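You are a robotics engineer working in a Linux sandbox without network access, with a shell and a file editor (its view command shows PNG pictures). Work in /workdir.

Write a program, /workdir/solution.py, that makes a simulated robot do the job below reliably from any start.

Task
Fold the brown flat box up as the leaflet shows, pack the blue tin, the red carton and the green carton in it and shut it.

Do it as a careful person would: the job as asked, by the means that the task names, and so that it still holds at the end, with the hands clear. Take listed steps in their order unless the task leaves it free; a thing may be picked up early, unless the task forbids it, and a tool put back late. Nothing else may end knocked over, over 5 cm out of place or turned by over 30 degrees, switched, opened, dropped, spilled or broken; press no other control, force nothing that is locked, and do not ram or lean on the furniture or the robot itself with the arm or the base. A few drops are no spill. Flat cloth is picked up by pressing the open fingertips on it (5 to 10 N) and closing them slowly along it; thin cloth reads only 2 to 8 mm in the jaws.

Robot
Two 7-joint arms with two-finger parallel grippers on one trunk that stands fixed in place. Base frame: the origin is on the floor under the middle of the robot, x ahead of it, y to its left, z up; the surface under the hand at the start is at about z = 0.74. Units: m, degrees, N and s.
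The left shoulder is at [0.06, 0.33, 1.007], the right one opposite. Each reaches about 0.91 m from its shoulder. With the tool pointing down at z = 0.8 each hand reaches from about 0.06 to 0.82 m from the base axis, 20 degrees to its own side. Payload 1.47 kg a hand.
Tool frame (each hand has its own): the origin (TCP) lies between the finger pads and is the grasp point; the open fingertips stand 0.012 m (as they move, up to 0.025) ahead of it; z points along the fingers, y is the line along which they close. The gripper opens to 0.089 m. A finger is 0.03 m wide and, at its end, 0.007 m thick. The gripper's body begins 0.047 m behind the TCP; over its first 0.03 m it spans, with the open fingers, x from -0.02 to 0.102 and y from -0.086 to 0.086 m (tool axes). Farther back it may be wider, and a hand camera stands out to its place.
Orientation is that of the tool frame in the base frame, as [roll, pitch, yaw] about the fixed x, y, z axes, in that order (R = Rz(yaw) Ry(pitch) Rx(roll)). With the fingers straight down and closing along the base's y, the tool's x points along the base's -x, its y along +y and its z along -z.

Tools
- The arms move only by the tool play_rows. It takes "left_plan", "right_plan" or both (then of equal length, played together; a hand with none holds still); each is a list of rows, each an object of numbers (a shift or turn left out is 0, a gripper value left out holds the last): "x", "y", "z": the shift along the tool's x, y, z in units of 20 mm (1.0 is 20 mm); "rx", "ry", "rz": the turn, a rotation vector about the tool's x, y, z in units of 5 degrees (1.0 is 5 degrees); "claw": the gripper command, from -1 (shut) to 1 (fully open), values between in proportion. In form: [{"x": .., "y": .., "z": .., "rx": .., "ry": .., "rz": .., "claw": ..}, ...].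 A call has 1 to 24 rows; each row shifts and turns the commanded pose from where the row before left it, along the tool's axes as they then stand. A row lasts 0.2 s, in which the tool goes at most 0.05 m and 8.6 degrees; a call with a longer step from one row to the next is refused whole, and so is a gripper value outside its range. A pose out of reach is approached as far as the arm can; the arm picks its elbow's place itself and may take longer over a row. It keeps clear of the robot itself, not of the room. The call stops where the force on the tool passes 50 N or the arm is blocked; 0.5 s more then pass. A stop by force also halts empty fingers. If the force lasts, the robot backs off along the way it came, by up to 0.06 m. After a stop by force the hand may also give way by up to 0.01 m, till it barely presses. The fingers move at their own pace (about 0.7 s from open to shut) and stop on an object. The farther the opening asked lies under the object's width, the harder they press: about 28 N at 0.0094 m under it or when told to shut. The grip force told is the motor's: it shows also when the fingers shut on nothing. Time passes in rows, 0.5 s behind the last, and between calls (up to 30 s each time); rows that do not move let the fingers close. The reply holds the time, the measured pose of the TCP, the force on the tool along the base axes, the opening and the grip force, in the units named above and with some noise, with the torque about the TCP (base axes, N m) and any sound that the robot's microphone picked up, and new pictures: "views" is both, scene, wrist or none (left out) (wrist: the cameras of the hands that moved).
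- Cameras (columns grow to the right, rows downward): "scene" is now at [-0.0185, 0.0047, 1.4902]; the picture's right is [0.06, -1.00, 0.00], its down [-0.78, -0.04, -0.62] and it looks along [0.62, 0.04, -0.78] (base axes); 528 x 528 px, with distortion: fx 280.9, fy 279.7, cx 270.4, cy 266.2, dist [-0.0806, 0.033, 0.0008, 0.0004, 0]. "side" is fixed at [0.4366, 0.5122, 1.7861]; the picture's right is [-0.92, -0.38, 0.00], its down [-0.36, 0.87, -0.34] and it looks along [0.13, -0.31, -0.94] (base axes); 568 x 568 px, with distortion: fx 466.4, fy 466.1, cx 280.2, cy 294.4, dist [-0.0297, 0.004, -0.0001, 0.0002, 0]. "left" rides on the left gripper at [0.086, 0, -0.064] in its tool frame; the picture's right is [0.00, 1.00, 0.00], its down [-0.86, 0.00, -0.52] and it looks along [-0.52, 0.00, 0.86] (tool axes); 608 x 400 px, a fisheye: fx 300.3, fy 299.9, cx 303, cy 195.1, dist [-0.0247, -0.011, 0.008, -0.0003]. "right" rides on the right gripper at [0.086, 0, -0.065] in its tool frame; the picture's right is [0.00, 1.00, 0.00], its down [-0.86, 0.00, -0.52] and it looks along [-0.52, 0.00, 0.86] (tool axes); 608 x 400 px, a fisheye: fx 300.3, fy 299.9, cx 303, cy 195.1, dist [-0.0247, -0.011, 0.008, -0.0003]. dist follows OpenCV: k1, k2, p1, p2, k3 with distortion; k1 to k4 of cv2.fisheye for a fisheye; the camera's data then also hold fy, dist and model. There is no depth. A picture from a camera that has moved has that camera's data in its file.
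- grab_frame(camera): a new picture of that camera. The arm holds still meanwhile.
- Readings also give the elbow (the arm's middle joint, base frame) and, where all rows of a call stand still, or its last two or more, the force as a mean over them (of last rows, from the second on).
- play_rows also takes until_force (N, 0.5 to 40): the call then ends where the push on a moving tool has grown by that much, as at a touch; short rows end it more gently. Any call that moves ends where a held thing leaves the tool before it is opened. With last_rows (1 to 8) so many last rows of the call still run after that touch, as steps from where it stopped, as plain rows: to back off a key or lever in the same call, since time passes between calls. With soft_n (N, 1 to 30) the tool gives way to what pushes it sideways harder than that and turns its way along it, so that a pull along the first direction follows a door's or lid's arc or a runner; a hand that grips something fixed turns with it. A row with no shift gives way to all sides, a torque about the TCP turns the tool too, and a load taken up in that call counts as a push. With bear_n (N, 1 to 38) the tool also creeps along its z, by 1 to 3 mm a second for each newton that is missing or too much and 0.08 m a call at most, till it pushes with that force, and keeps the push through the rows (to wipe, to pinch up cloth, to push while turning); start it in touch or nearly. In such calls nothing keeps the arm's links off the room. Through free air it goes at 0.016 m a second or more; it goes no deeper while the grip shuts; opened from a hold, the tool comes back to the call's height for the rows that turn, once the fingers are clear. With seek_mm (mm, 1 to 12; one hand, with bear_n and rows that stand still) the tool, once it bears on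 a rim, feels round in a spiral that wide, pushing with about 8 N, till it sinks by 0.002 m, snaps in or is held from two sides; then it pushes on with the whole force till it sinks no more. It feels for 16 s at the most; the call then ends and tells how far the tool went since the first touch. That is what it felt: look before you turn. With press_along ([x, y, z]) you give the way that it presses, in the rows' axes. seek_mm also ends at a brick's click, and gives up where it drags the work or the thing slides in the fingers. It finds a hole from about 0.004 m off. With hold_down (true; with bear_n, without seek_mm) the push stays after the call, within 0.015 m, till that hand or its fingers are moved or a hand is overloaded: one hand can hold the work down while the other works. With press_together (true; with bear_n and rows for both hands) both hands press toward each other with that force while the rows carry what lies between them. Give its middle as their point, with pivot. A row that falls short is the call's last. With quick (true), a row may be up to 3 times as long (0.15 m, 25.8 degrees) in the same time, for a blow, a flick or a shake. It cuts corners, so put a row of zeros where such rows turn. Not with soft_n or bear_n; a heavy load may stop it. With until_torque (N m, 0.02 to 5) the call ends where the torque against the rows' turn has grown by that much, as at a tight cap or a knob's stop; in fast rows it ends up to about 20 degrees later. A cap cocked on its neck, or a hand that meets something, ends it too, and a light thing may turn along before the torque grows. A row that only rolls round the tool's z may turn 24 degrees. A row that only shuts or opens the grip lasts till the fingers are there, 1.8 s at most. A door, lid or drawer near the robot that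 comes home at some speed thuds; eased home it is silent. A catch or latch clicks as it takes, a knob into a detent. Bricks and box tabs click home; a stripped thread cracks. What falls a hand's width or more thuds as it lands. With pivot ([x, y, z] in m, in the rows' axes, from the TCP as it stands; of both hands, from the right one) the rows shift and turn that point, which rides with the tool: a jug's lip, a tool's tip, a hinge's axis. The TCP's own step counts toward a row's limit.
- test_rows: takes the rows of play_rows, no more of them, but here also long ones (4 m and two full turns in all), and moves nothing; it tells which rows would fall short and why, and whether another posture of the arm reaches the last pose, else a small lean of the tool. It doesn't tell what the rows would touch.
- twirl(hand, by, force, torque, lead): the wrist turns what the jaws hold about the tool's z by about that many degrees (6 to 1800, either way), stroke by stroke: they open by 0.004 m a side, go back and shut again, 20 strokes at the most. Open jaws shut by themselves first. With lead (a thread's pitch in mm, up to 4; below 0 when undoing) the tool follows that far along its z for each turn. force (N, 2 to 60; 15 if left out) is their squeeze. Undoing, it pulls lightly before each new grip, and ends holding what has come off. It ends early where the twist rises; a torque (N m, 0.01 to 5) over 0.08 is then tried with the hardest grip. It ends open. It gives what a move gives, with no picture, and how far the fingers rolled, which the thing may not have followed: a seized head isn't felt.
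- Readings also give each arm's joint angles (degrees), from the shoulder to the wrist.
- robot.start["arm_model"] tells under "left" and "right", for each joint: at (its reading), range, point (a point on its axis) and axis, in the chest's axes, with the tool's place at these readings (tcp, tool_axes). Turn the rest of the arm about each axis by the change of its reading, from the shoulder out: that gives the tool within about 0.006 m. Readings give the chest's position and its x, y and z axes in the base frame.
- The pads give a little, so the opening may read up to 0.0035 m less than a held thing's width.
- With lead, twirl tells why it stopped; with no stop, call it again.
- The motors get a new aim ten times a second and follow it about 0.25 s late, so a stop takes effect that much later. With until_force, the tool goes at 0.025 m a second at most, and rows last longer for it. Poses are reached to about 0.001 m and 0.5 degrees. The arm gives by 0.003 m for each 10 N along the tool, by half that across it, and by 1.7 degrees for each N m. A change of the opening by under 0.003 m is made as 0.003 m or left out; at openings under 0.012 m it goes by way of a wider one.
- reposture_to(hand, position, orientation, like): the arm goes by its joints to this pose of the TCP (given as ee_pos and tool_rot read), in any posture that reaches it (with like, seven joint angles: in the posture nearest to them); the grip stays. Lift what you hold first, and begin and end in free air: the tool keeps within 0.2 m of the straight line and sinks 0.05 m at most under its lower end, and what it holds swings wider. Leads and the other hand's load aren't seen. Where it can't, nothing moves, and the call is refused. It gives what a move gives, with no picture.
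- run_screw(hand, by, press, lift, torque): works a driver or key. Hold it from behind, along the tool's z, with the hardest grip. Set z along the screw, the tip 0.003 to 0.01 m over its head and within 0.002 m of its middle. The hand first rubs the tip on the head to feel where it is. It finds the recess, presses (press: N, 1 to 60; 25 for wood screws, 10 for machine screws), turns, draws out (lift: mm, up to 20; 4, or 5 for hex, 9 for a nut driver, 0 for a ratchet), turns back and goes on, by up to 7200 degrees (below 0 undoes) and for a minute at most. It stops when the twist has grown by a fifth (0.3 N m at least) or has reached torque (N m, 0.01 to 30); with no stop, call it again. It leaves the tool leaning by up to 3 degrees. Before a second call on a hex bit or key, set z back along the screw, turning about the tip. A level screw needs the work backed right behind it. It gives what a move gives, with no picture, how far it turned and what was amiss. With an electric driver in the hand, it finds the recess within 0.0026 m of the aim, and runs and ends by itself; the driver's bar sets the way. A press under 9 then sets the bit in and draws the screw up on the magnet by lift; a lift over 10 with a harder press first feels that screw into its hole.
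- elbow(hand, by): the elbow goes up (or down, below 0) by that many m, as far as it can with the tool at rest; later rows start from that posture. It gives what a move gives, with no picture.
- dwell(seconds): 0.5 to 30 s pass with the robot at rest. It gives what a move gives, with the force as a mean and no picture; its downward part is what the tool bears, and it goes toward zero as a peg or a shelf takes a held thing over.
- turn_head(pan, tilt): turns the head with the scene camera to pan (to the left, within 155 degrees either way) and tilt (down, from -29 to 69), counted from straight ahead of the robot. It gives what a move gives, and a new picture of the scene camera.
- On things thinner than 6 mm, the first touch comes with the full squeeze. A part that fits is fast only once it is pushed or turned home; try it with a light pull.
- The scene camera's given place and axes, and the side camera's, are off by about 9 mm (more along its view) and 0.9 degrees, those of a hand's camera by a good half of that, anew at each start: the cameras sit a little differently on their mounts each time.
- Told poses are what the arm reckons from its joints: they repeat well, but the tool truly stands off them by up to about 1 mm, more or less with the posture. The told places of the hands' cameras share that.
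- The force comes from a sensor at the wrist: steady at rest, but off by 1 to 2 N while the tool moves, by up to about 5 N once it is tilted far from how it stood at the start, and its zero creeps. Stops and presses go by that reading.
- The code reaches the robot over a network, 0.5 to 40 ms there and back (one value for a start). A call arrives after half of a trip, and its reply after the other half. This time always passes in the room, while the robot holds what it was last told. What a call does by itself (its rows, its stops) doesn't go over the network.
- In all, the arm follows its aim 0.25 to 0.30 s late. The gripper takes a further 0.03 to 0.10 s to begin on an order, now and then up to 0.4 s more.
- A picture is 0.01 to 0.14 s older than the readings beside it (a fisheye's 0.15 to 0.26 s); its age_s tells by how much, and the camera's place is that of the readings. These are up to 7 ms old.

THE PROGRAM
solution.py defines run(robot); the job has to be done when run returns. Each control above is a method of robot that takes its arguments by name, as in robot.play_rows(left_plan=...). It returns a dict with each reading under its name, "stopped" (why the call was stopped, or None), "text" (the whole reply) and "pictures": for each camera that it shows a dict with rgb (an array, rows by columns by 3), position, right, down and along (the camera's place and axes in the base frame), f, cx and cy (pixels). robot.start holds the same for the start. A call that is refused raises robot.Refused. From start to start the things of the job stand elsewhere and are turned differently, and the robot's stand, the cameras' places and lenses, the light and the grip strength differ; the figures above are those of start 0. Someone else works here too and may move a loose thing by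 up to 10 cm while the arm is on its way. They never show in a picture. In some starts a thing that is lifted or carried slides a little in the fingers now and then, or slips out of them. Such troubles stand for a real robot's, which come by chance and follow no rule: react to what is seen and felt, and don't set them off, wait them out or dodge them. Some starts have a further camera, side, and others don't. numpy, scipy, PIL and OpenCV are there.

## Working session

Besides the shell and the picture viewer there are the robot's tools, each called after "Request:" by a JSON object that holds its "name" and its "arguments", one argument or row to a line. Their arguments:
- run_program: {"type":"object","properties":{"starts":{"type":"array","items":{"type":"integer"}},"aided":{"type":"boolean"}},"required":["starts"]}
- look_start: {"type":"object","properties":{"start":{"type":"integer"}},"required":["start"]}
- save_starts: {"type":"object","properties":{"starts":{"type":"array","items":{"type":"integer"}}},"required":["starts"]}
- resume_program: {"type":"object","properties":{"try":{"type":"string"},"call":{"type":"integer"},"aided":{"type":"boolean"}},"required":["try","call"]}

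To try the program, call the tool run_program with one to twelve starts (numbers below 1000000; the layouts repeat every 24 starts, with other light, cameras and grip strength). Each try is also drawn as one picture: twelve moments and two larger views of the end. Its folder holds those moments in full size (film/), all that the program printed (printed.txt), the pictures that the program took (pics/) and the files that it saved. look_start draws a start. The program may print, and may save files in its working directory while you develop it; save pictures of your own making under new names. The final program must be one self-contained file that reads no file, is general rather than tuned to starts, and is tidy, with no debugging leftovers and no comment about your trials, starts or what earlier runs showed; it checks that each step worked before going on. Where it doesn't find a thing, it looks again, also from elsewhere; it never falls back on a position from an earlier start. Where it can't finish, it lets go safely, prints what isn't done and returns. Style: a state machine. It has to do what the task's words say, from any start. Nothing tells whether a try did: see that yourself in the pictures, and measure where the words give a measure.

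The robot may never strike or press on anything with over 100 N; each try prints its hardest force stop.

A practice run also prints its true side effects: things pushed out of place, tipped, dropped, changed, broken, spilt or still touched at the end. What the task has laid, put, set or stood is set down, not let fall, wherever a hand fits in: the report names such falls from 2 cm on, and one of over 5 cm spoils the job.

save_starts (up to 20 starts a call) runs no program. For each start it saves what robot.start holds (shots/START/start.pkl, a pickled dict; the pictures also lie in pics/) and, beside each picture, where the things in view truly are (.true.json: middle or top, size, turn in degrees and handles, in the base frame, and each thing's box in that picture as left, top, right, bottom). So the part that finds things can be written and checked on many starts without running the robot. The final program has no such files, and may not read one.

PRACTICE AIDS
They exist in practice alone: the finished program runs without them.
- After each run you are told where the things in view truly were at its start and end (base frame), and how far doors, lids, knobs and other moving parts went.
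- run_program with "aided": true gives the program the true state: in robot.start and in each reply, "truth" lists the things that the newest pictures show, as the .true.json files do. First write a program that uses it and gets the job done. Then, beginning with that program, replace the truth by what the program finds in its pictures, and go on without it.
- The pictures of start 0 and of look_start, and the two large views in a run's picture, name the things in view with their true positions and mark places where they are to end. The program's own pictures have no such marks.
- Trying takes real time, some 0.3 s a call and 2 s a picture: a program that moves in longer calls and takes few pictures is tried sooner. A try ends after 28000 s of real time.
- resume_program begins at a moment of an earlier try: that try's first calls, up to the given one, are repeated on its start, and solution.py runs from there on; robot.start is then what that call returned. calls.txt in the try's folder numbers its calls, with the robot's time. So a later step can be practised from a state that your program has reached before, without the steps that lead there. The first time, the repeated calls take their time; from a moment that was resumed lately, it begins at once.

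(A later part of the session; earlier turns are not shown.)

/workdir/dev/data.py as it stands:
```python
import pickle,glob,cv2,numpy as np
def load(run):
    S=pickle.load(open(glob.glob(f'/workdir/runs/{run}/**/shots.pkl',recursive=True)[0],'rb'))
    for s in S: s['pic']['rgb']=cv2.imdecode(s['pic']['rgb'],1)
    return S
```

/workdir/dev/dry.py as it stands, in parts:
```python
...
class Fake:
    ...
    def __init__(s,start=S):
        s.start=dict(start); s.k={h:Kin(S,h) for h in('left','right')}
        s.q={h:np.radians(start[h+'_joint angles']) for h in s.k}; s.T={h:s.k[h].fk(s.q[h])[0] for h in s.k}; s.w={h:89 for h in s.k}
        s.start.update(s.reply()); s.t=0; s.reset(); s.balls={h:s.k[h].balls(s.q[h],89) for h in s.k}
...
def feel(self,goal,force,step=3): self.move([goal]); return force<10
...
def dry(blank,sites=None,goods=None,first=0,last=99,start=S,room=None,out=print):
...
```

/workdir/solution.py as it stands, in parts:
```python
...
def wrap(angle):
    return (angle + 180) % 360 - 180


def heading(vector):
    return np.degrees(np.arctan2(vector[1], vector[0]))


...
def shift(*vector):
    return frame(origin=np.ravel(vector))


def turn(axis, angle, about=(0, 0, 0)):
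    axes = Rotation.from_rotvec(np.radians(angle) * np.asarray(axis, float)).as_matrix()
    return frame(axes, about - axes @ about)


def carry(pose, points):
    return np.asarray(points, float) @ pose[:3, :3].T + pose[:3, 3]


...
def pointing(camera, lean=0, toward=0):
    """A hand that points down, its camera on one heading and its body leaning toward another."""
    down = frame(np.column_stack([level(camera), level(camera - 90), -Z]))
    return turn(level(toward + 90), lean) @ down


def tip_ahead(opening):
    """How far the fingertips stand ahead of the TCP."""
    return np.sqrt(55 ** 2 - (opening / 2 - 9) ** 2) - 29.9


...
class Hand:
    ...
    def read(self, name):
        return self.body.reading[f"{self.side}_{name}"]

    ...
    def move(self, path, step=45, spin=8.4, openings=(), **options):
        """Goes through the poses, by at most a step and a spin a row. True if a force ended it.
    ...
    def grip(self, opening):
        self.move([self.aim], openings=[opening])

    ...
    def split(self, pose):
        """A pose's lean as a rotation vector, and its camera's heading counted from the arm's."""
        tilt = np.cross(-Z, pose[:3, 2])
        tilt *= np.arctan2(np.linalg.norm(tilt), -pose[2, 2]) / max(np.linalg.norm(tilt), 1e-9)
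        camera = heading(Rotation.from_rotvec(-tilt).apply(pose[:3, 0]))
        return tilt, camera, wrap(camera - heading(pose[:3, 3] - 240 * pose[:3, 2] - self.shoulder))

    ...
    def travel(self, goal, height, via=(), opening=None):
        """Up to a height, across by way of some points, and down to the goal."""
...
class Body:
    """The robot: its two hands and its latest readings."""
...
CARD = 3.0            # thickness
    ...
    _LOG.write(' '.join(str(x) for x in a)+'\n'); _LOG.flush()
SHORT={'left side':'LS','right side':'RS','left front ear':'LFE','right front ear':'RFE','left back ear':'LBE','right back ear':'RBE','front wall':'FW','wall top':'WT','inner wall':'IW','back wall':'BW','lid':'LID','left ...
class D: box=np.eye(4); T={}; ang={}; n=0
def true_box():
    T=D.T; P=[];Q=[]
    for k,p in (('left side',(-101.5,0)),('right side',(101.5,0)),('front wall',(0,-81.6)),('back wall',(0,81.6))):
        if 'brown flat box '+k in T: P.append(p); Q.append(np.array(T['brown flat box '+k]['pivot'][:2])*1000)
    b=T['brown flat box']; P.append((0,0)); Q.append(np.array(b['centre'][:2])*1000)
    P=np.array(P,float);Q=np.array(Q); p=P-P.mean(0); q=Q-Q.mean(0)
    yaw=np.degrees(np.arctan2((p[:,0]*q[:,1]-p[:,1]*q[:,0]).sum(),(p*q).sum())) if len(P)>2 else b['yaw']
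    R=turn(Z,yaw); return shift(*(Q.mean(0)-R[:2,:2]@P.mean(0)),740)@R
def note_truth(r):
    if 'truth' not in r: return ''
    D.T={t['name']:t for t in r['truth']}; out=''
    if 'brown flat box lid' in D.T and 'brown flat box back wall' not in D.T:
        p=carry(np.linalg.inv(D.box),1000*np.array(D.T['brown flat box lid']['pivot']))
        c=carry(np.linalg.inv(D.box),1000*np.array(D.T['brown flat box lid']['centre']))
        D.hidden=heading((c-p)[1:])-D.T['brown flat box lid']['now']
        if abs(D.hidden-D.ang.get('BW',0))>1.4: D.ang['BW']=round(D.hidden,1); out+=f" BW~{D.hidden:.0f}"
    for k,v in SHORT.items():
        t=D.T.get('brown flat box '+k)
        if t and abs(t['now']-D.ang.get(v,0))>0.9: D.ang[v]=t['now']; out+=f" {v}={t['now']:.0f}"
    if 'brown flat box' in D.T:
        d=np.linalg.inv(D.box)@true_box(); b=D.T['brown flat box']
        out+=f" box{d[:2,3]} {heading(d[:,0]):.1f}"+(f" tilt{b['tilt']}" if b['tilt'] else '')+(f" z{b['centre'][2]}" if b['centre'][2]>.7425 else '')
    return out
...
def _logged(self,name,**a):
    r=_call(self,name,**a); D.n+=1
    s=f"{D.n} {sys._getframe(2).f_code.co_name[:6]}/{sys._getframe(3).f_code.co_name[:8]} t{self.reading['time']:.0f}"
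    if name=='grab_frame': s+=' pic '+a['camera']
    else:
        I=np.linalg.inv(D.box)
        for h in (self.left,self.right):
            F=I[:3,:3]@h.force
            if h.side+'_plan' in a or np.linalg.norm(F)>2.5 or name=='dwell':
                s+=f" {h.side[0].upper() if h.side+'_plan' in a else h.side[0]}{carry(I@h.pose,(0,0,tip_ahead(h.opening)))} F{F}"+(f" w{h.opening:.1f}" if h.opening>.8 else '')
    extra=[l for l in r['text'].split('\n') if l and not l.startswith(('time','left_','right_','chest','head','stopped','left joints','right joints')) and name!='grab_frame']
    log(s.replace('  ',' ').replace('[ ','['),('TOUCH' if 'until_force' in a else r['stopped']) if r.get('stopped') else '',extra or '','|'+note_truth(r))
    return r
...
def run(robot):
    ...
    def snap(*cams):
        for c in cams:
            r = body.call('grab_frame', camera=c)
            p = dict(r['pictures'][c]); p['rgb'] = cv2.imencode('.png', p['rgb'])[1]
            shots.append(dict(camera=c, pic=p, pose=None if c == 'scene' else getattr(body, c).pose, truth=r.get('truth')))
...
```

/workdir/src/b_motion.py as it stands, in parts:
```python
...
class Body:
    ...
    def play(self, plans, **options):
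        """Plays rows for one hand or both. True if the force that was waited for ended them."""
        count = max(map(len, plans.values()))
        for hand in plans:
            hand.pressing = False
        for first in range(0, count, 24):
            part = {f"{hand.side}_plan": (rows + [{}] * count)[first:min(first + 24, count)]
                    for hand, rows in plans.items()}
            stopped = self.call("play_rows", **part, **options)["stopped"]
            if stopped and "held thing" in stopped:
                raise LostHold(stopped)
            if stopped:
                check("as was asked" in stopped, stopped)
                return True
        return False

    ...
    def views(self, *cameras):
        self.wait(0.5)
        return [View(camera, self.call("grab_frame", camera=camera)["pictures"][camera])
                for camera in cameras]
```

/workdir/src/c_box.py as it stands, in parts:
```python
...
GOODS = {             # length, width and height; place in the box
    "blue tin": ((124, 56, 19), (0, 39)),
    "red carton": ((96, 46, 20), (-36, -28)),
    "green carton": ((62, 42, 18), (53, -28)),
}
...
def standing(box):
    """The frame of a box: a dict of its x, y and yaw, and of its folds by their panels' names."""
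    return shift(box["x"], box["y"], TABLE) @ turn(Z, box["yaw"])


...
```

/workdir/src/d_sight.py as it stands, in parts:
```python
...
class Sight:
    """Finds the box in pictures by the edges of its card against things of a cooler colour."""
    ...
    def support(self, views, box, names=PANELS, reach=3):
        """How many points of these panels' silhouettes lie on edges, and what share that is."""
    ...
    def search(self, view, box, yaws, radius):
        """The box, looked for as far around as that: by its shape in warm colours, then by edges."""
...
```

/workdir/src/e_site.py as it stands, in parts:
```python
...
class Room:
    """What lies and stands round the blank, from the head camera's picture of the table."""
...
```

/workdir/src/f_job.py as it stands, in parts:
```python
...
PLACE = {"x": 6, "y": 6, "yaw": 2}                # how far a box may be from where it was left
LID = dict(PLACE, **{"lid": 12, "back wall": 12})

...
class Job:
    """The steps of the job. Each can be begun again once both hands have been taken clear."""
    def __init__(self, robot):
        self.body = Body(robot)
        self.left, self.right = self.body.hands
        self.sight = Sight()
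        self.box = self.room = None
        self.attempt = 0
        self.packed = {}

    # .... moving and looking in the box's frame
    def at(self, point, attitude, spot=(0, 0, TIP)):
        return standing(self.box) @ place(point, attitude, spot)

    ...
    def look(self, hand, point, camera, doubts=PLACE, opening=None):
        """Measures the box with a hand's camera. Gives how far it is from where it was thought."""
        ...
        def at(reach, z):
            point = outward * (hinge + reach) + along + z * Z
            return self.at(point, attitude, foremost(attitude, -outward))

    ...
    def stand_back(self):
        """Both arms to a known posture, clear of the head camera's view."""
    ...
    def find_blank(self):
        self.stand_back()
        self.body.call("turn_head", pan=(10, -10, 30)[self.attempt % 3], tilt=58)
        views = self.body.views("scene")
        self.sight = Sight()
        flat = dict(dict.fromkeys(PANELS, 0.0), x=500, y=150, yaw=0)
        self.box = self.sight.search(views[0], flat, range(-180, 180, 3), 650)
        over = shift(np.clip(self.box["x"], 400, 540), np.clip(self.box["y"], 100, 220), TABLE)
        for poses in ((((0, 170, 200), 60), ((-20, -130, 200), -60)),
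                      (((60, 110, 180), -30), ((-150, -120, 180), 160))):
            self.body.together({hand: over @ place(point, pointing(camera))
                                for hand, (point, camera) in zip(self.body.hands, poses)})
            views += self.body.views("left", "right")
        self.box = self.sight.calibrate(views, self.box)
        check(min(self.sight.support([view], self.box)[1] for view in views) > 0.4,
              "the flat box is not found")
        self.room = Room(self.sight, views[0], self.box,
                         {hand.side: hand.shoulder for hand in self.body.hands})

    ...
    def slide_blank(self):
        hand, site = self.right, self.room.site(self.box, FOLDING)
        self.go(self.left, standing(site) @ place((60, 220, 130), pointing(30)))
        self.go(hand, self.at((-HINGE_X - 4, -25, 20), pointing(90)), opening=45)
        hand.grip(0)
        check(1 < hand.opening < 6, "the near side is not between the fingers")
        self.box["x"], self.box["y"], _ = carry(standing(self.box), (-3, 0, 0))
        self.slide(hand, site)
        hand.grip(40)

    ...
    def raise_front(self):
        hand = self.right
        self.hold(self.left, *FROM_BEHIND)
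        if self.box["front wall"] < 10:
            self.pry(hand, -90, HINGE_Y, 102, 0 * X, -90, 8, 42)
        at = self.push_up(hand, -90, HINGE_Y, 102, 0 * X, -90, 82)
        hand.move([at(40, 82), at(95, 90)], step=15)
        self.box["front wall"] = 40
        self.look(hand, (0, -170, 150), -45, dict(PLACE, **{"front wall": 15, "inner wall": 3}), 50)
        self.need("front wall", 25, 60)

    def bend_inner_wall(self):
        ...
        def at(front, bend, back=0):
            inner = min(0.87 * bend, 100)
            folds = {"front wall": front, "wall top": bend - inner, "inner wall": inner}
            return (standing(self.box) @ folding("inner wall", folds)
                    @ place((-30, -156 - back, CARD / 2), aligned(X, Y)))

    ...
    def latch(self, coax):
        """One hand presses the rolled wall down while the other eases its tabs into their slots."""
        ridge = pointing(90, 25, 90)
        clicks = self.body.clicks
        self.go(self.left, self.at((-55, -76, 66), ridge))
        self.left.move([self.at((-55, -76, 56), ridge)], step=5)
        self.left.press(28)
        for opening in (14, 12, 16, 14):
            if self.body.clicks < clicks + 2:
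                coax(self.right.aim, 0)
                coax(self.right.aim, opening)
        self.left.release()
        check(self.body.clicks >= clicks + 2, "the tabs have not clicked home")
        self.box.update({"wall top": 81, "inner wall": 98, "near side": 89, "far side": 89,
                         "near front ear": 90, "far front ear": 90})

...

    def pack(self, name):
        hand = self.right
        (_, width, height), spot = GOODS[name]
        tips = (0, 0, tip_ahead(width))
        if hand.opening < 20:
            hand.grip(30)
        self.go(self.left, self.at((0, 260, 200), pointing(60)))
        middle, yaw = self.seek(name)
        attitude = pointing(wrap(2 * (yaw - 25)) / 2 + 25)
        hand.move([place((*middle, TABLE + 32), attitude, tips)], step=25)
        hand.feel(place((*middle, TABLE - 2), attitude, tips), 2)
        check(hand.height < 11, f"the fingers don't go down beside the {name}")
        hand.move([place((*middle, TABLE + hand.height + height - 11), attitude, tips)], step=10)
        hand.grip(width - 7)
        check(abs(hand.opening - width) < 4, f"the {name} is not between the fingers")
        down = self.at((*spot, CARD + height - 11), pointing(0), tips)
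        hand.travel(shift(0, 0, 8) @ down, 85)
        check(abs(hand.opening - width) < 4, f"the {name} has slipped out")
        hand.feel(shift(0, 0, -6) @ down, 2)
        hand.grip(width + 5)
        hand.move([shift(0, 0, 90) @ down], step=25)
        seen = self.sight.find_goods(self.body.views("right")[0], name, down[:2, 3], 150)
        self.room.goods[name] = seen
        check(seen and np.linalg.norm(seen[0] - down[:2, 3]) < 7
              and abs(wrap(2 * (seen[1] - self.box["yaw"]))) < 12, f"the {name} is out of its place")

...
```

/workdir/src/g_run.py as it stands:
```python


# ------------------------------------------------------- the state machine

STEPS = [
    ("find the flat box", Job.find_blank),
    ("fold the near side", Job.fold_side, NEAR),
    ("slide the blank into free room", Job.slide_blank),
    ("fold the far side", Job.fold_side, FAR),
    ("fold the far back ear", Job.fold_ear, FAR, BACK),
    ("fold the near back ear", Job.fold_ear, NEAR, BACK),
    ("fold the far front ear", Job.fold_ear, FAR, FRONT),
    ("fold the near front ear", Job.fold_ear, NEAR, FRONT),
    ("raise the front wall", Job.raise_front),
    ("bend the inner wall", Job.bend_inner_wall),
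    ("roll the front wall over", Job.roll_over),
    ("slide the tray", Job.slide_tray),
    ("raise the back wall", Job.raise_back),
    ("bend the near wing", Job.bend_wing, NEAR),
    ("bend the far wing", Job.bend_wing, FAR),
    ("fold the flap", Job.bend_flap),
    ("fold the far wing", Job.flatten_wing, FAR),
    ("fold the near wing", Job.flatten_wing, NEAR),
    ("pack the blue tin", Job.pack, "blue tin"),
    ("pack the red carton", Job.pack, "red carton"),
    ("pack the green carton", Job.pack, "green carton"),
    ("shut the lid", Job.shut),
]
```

```bash
cd /workdir && python3 - <<'E'
s=open('src/f_job.py').read()
s=s.replace("        self.packed = {}\n","        self.source = None            # where the right hand took what it carries\n")
s=s.replace('''        down = self.at((*spot, CARD + height - 11), pointing(0), tips)
''','''        self.source = hand.aim
        down = self.at((*spot, CARD + height - 11), pointing(0), tips)
''')
s=s.replace('''        hand.feel(shift(0, 0, -6) @ down, 2)
        hand.grip(width + 5)
        hand.move([shift(0, 0, 90) @ down], step=25)
''','''        self.set_down(down)
''')
s=s.replace('''        hand.travel(shift(0, 0, 8) @ down, 85)
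''','''        hand.travel(shift(0, 0, 10) @ down, 85)
''')
s=s.replace('''    def pack(self, name):''','''    def set_down(self, pose):
        """Lowers what the right hand carries, from just above a pose, and leaves it there."""
        hand = self.right
        hand.feel(shift(0, 0, -8) @ pose, 2)
        hand.grip(hand.opening + 7)
        self.source = None
        hand.move([shift(0, 0, 90) @ pose], step=25)

    def pack(self, name):''')
s+='''
    # .... after trouble

    def let_go(self):
        """Puts back what is carried, lets go of the card and draws both hands out."""
        for hand in self.body.hands:
            hand.aim = hand.pose
        with suppress(Trouble):
            if self.source is not None:
                self.right.travel(shift(0, 0, 10) @ self.source, 85)
                self.set_down(self.source)
        for hand in sorted(self.body.hands, key=lambda hand: hand.pressing):
            with suppress(Trouble):
                if 1 < hand.opening < 20:
                    hand.grip(hand.opening + 16)
            with suppress(Trouble):
                hand.move([hand.aim @ shift(0, 0, -np.clip(170 - hand.height, 0, 60))], step=15)
                hand.move([shift(0, 0, max(170 - hand.height, 0)) @ hand.aim], step=25)

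    def find_again(self):
        """Looks for the box anew, first with the head camera and then from close by."""
        self.stand_back()
        self.box = self.sight.search(self.body.views("scene")[0], self.box,
                                     self.box["yaw"] + np.arange(-39, 40, 3), 150)
        self.look(self.right, (-20, -60, 200), -30, ROUGH)
'''
open('src/f_job.py','w').write(s)
s=open('src/g_run.py').read()
s+='''TRIES = 4


def run(robot):
    job, step, state = Job(robot), 0, "work"
    while state != "end":
        name, action, *arguments = STEPS[step]
        try:
            if state == "work":
                action(job, *arguments)
                step, job.attempt = step + 1, 0
                state = "work" if step < len(STEPS) else "end"
            elif state == "let go":
                job.let_go()
                state = "look again" if job.room else "work"
            elif state == "look again":
                job.find_again()
                state = "work"
        except Trouble as trouble:
            print(f"Trouble in '{name}': {trouble}")
            job.attempt += 1
            state = "let go" if job.attempt < TRIES else "end"
    job.let_go()
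    for name, *_ in STEPS[step:]:
        print(f"Not done: {name}")
'''
open('src/g_run.py','w').write(s)
E
cat > dev/debug.py <<'E'


# ---- development only
import time, sys, pickle, zlib, base64, traceback, builtins
np.set_printoptions(precision=1, suppress=True, linewidth=220)
_T0=time.time(); _LOG=None
def log(*a):
    global _LOG
    _LOG=_LOG or open('log.txt','w'); _LOG.write(' '.join(str(x) for x in a)+'\n'); _LOG.flush()
def print(*a): log('!!',*a); builtins.print(*a)
NAMES={'left side':'near side','right side':'far side','left front ear':'near front ear','right front ear':'far front ear','left back ear':'near back ear','right back ear':'far back ear','front wall':'front wall','wall top':'wall top','inner wall':'inner wall','back wall':'back wall','lid':'lid','left lid wing':'near wing','right lid wing':'far wing','lid flap':'flap'}
SHORT=dict(zip(NAMES.values(),'NS FS NFE FFE NBE FBE FW WT IW BW LID NW FWG FL'.split()))
class D: T={}; ang={}; shown={}; n=0; job=None; box=None; looks=[]; last=np.zeros(3); step=''
def true_box():
    T=D.T; P=[];Q=[]
    for k,p in (('left side',(-101.5,0)),('right side',(101.5,0)),('front wall',(0,-81.6)),('back wall',(0,81.6))):
        if 'brown flat box '+k in T: P.append(p); Q.append(np.array(T['brown flat box '+k]['pivot'][:2])*1000)
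    b=T['brown flat box']; P.append((0,0)); Q.append(np.array(b['centre'][:2])*1000)
    P=np.array(P,float);Q=np.array(Q); p=P-P.mean(0); q=Q-Q.mean(0)
    yaw=np.degrees(np.arctan2((p[:,0]*q[:,1]-p[:,1]*q[:,0]).sum(),(p*q).sum())) if len(P)>2 else b['yaw']
    x,y=Q.mean(0)-turn(Z,yaw)[:2,:2]@P.mean(0); return dict(x=x,y=y,yaw=yaw)
def note_truth(r):
    if 'truth' not in r: return ''
    D.T={t['name']:t for t in r['truth']}; out=''
    if 'brown flat box' in D.T: D.box=true_box()
    for k,v in NAMES.items():
        if 'brown flat box '+k in D.T: D.ang[v]=D.T['brown flat box '+k]['now']
    if D.box and 'brown flat box lid' in D.T and 'brown flat box back wall' not in D.T:
        p,c=(carry(np.linalg.inv(standing(D.box)),1000*np.array(D.T['brown flat box lid'][k])) for k in('pivot','centre'))
        D.ang['back wall']=heading((c-p)[1:])-D.ang['lid']
    for v,a in D.ang.items():
        if abs(a-D.shown.get(v,0))>1.4: D.shown[v]=a; out+=f" {SHORT[v]}={a:.0f}"
    if 'brown flat box' in D.T and D.job.box:
        d=np.linalg.inv(standing(D.job.box))@standing(D.box); e=np.r_[d[:2,3],heading(d[:,0])]; b=D.T['brown flat box']
        if abs(e-D.last).max()>1.2: D.last=e; out+=f" box{e}"
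        out+=(f" tilt{b['tilt']}" if b['tilt'] else '')
    return out
_call=Body.call
def _logged(self,name,**a):
    r=_call(self,name,**a); D.n+=1
    f=sys._getframe(1); names=[]
    while f: names.append(f.f_code.co_name); f=f.f_back
    names=[n for n in names if n not in('play','call','_logged','_step','run','<lambda>','_look','<listcomp>')]
    s=f"{D.n} {names[0][:6]}/{names[1][:8]} t{self.reading['time']:.0f}"
    if name=='grab_frame': s+=' pic '+a['camera']
    else:
        I=np.linalg.inv(standing(D.job.box)) if D.job.box else shift(0,0,-740)
        for h in (self.left,self.right):
            F=I[:3,:3]@h.force
            if h.side+'_plan' in a or np.linalg.norm(F)>2.5 and not h.pressing or name=='dwell' and a['seconds']>1:
                s+=f" {h.side[0].upper() if h.side+'_plan' in a else h.side[0]}{carry(I@h.pose,(0,0,tip_ahead(h.opening)))} F{F}"+(f" w{h.opening:.1f}" if h.opening>.8 else '')
                q=np.array(h.read('joint angles'))
                if abs(q[[0,2,4,6]]).max()>168 or q[3]>174 or q[3]<50: s+=f" q{q.round().astype(int)}"
    extra=[l for l in r['text'].split('\n') if l and not l.startswith(('time','left_','right_','chest','head ','stopped','left joints','right joints')) and name not in('grab_frame','turn_head')]
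    log(' '.join(s.split()).replace('[ ','['),('TOUCH' if 'as was asked' in r['stopped'] else 'STOP '+r['stopped']) if r.get('stopped') else '',extra or '','|'+note_truth(r))
    return r
Body.call=_logged
def keep(**k):
    k['views']=[(v.camera,dict(v.lens,rgb=cv2.imencode('.png',v.lens['rgb'])[1])) for v in k['views']]
    D.looks.append(dict(k,n=D.n,step=D.step,mounts=dict(D.job.sight.mounts),true=dict(D.ang,**(D.box or {})),T=D.T)); pickle.dump(D.looks,open('looks.pkl','wb'))
_locate=Sight.locate
def _loc(self,views,guess,doubts):
    box=_locate(self,views,guess,doubts); keep(views=views,guess=dict(guess),doubts=doubts,box=dict(box)); true=dict(D.ang,**(D.box or {})); h,sh=self.support(views,box)
    log(f'LOOK {len(D.looks)-1} {h}/{sh:.2f}',*[f"{SHORT.get(k,k)} {guess[k]:.0f}>{box[k]:.1f}"+(f"({box[k]-true[k]:+.1f})" if k in true else '') for k in doubts]); return box
Sight.locate=_loc
_cal=Sight.calibrate
def _c(self,views,guess):
    box=_cal(self,views,guess); keep(views=views,guess=guess,box=dict(box),doubts=None)
    log('CAL',*[f"{k} {box[k]:.1f}"+(f"({box[k]-D.box[k]:+.1f})" if D.box else '') for k in ROUGH],[round(self.support([v],box)[1],2) for v in views]); return box
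Sight.calibrate=_c
_fg=Sight.find_goods
def _f(self,view,name,near,radius):
    g=_fg(self,view,name,near,radius); t=D.T.get(name)
    if D.job.room: keep(views=[view],name=name,near=near,radius=radius,doubts=None)
    log('GOODS',name,g and (g[0],round(g[1])),g and t and (g[0]-1000*np.array(t['centre'][:2]),round(wrap(2*(g[1]-t['yaw']))/2,1))); return g
Sight.find_goods=_f
_site=Room.site
def _s(self,box,needs): p=_site(self,box,needs); log('SITE',p,'brink',self.brink); return p
Room.site=_s
RESUME=None; UNTIL=99; SAVED={}
_ji=Job.__init__
def _j(self,robot):
    D.job=self
    if RESUME:
        st=pickle.loads(zlib.decompress(base64.b64decode(RESUME))); robot.start={**st['reading'],**robot.start}
    _ji(self,robot)
    if RESUME:
        self.box,self.sight.mounts,self.source,D.n,D.ang,D.box=st['box'],st['mounts'],st['source'],st['n'],st['ang'],st['tbox']; D.shown=dict(D.ang)
        self.room=Room.__new__(Room); self.room.__dict__.update(st['room']); D.first=st['i']
        for h,(aim,p) in zip(self.body.hands,st['hands']): h.aim,h.pressing=aim,p
    note_truth(robot.start)
Job.__init__=_j
class Enough(BaseException): pass
def _wrap(i,name,action):
    def _step(job,*a):
        if i<getattr(D,'first',0): return
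        D.first=0
        if i>UNTIL: raise Enough
        D.step=name; log(f'== {i} {name} call {D.n} try {job.attempt} real {time.time()-_T0:.0f}')
        if job.room and not job.attempt:
            SAVED[i]=dict(i=i,n=D.n,box=dict(job.box),mounts=dict(job.sight.mounts),source=job.source,room=dict(job.room.__dict__,clearance=np.uint8(np.minimum(job.room.clearance,255)),goods=dict(job.room.goods)),hands=[(h.aim,h.pressing) for h in job.body.hands],ang=dict(D.ang),tbox=D.box,reading={k:v for k,v in job.body.reading.items() if k not in('pictures','truth')})
            open('states.pkl','wb').write(zlib.compress(pickle.dumps(SAVED)))
        action(job,*a)
    return _step
STEPS=[(s[0],_wrap(i,s[0],s[1]),*s[2:]) for i,s in enumerate(STEPS)]
_run=run
def run(robot):
    try: _run(robot)
    except Enough: pass
    except Exception: log('!! CRASH',traceback.format_exc())
    log('END',{SHORT[k]:round(v) for k,v in D.ang.items()},'real',round(time.time()-_T0))
E
cat > B <<'E'
#!/usr/bin/env python3
"""./B final | ./B [until=N] [tries=N] [from=RUN:STEP] [x=extra.py]"""
import sys,glob,pickle,zlib,base64,os,subprocess
os.chdir('/workdir'); s=''.join(open(f).read() for f in sorted(glob.glob('src/?_*.py')))
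o=dict(a.split('=') for a in sys.argv[1:] if '=' in a)
if 'final' not in sys.argv:
    s+=open('dev/debug.py').read()+f"UNTIL={o.get('until',99)}\nTRIES={o.get('tries','TRIES')}\n"
    if 'from' in o:
        r,i=o['from'].split(':'); st=pickle.loads(zlib.decompress(open(f'runs/{r}/states.pkl','rb').read()))[int(i)]
        s+=f"RESUME={base64.b64encode(zlib.compress(pickle.dumps(st)))!r}\n"; print('resume',r,'call',st['n'])
    if 'x' in o: s+=open(o['x']).read()
open('solution.py','w').write(s); subprocess.run('python3 -c "import solution"; date',shell=True)
E
chmod +x B; ./B tries=2; OMP_NUM_THREADS=1 python3 dev/dry.py | tail -3
```

```text
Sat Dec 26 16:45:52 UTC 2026
20 pack the green carton      t 15 gap(202, 1, 5, 10) lim(31, 'r', 4, 4) err(0, 'r', 10) jump(9, 'r', 4, 7)
21 shut the lid               t 59 gap(81, 3, 0, 20) lim(33, 'l', 4, 12) err(0, 'r', 24) jump(9, 'r', 7, 18)
2.068497896194458
```

```bash
cd /workdir; ls; wc -l src/*.py solution.py
```

```text
B
L
dev
mont.py
pics
runs
shots
solution.py
src
start0
v
vis.py
    96 src/a_base.py
   187 src/b_motion.py
    90 src/c_box.py
   224 src/d_sight.py
    98 src/e_site.py
   534 src/f_job.py
    53 src/g_run.py
  1395 solution.py
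  2677 total
```

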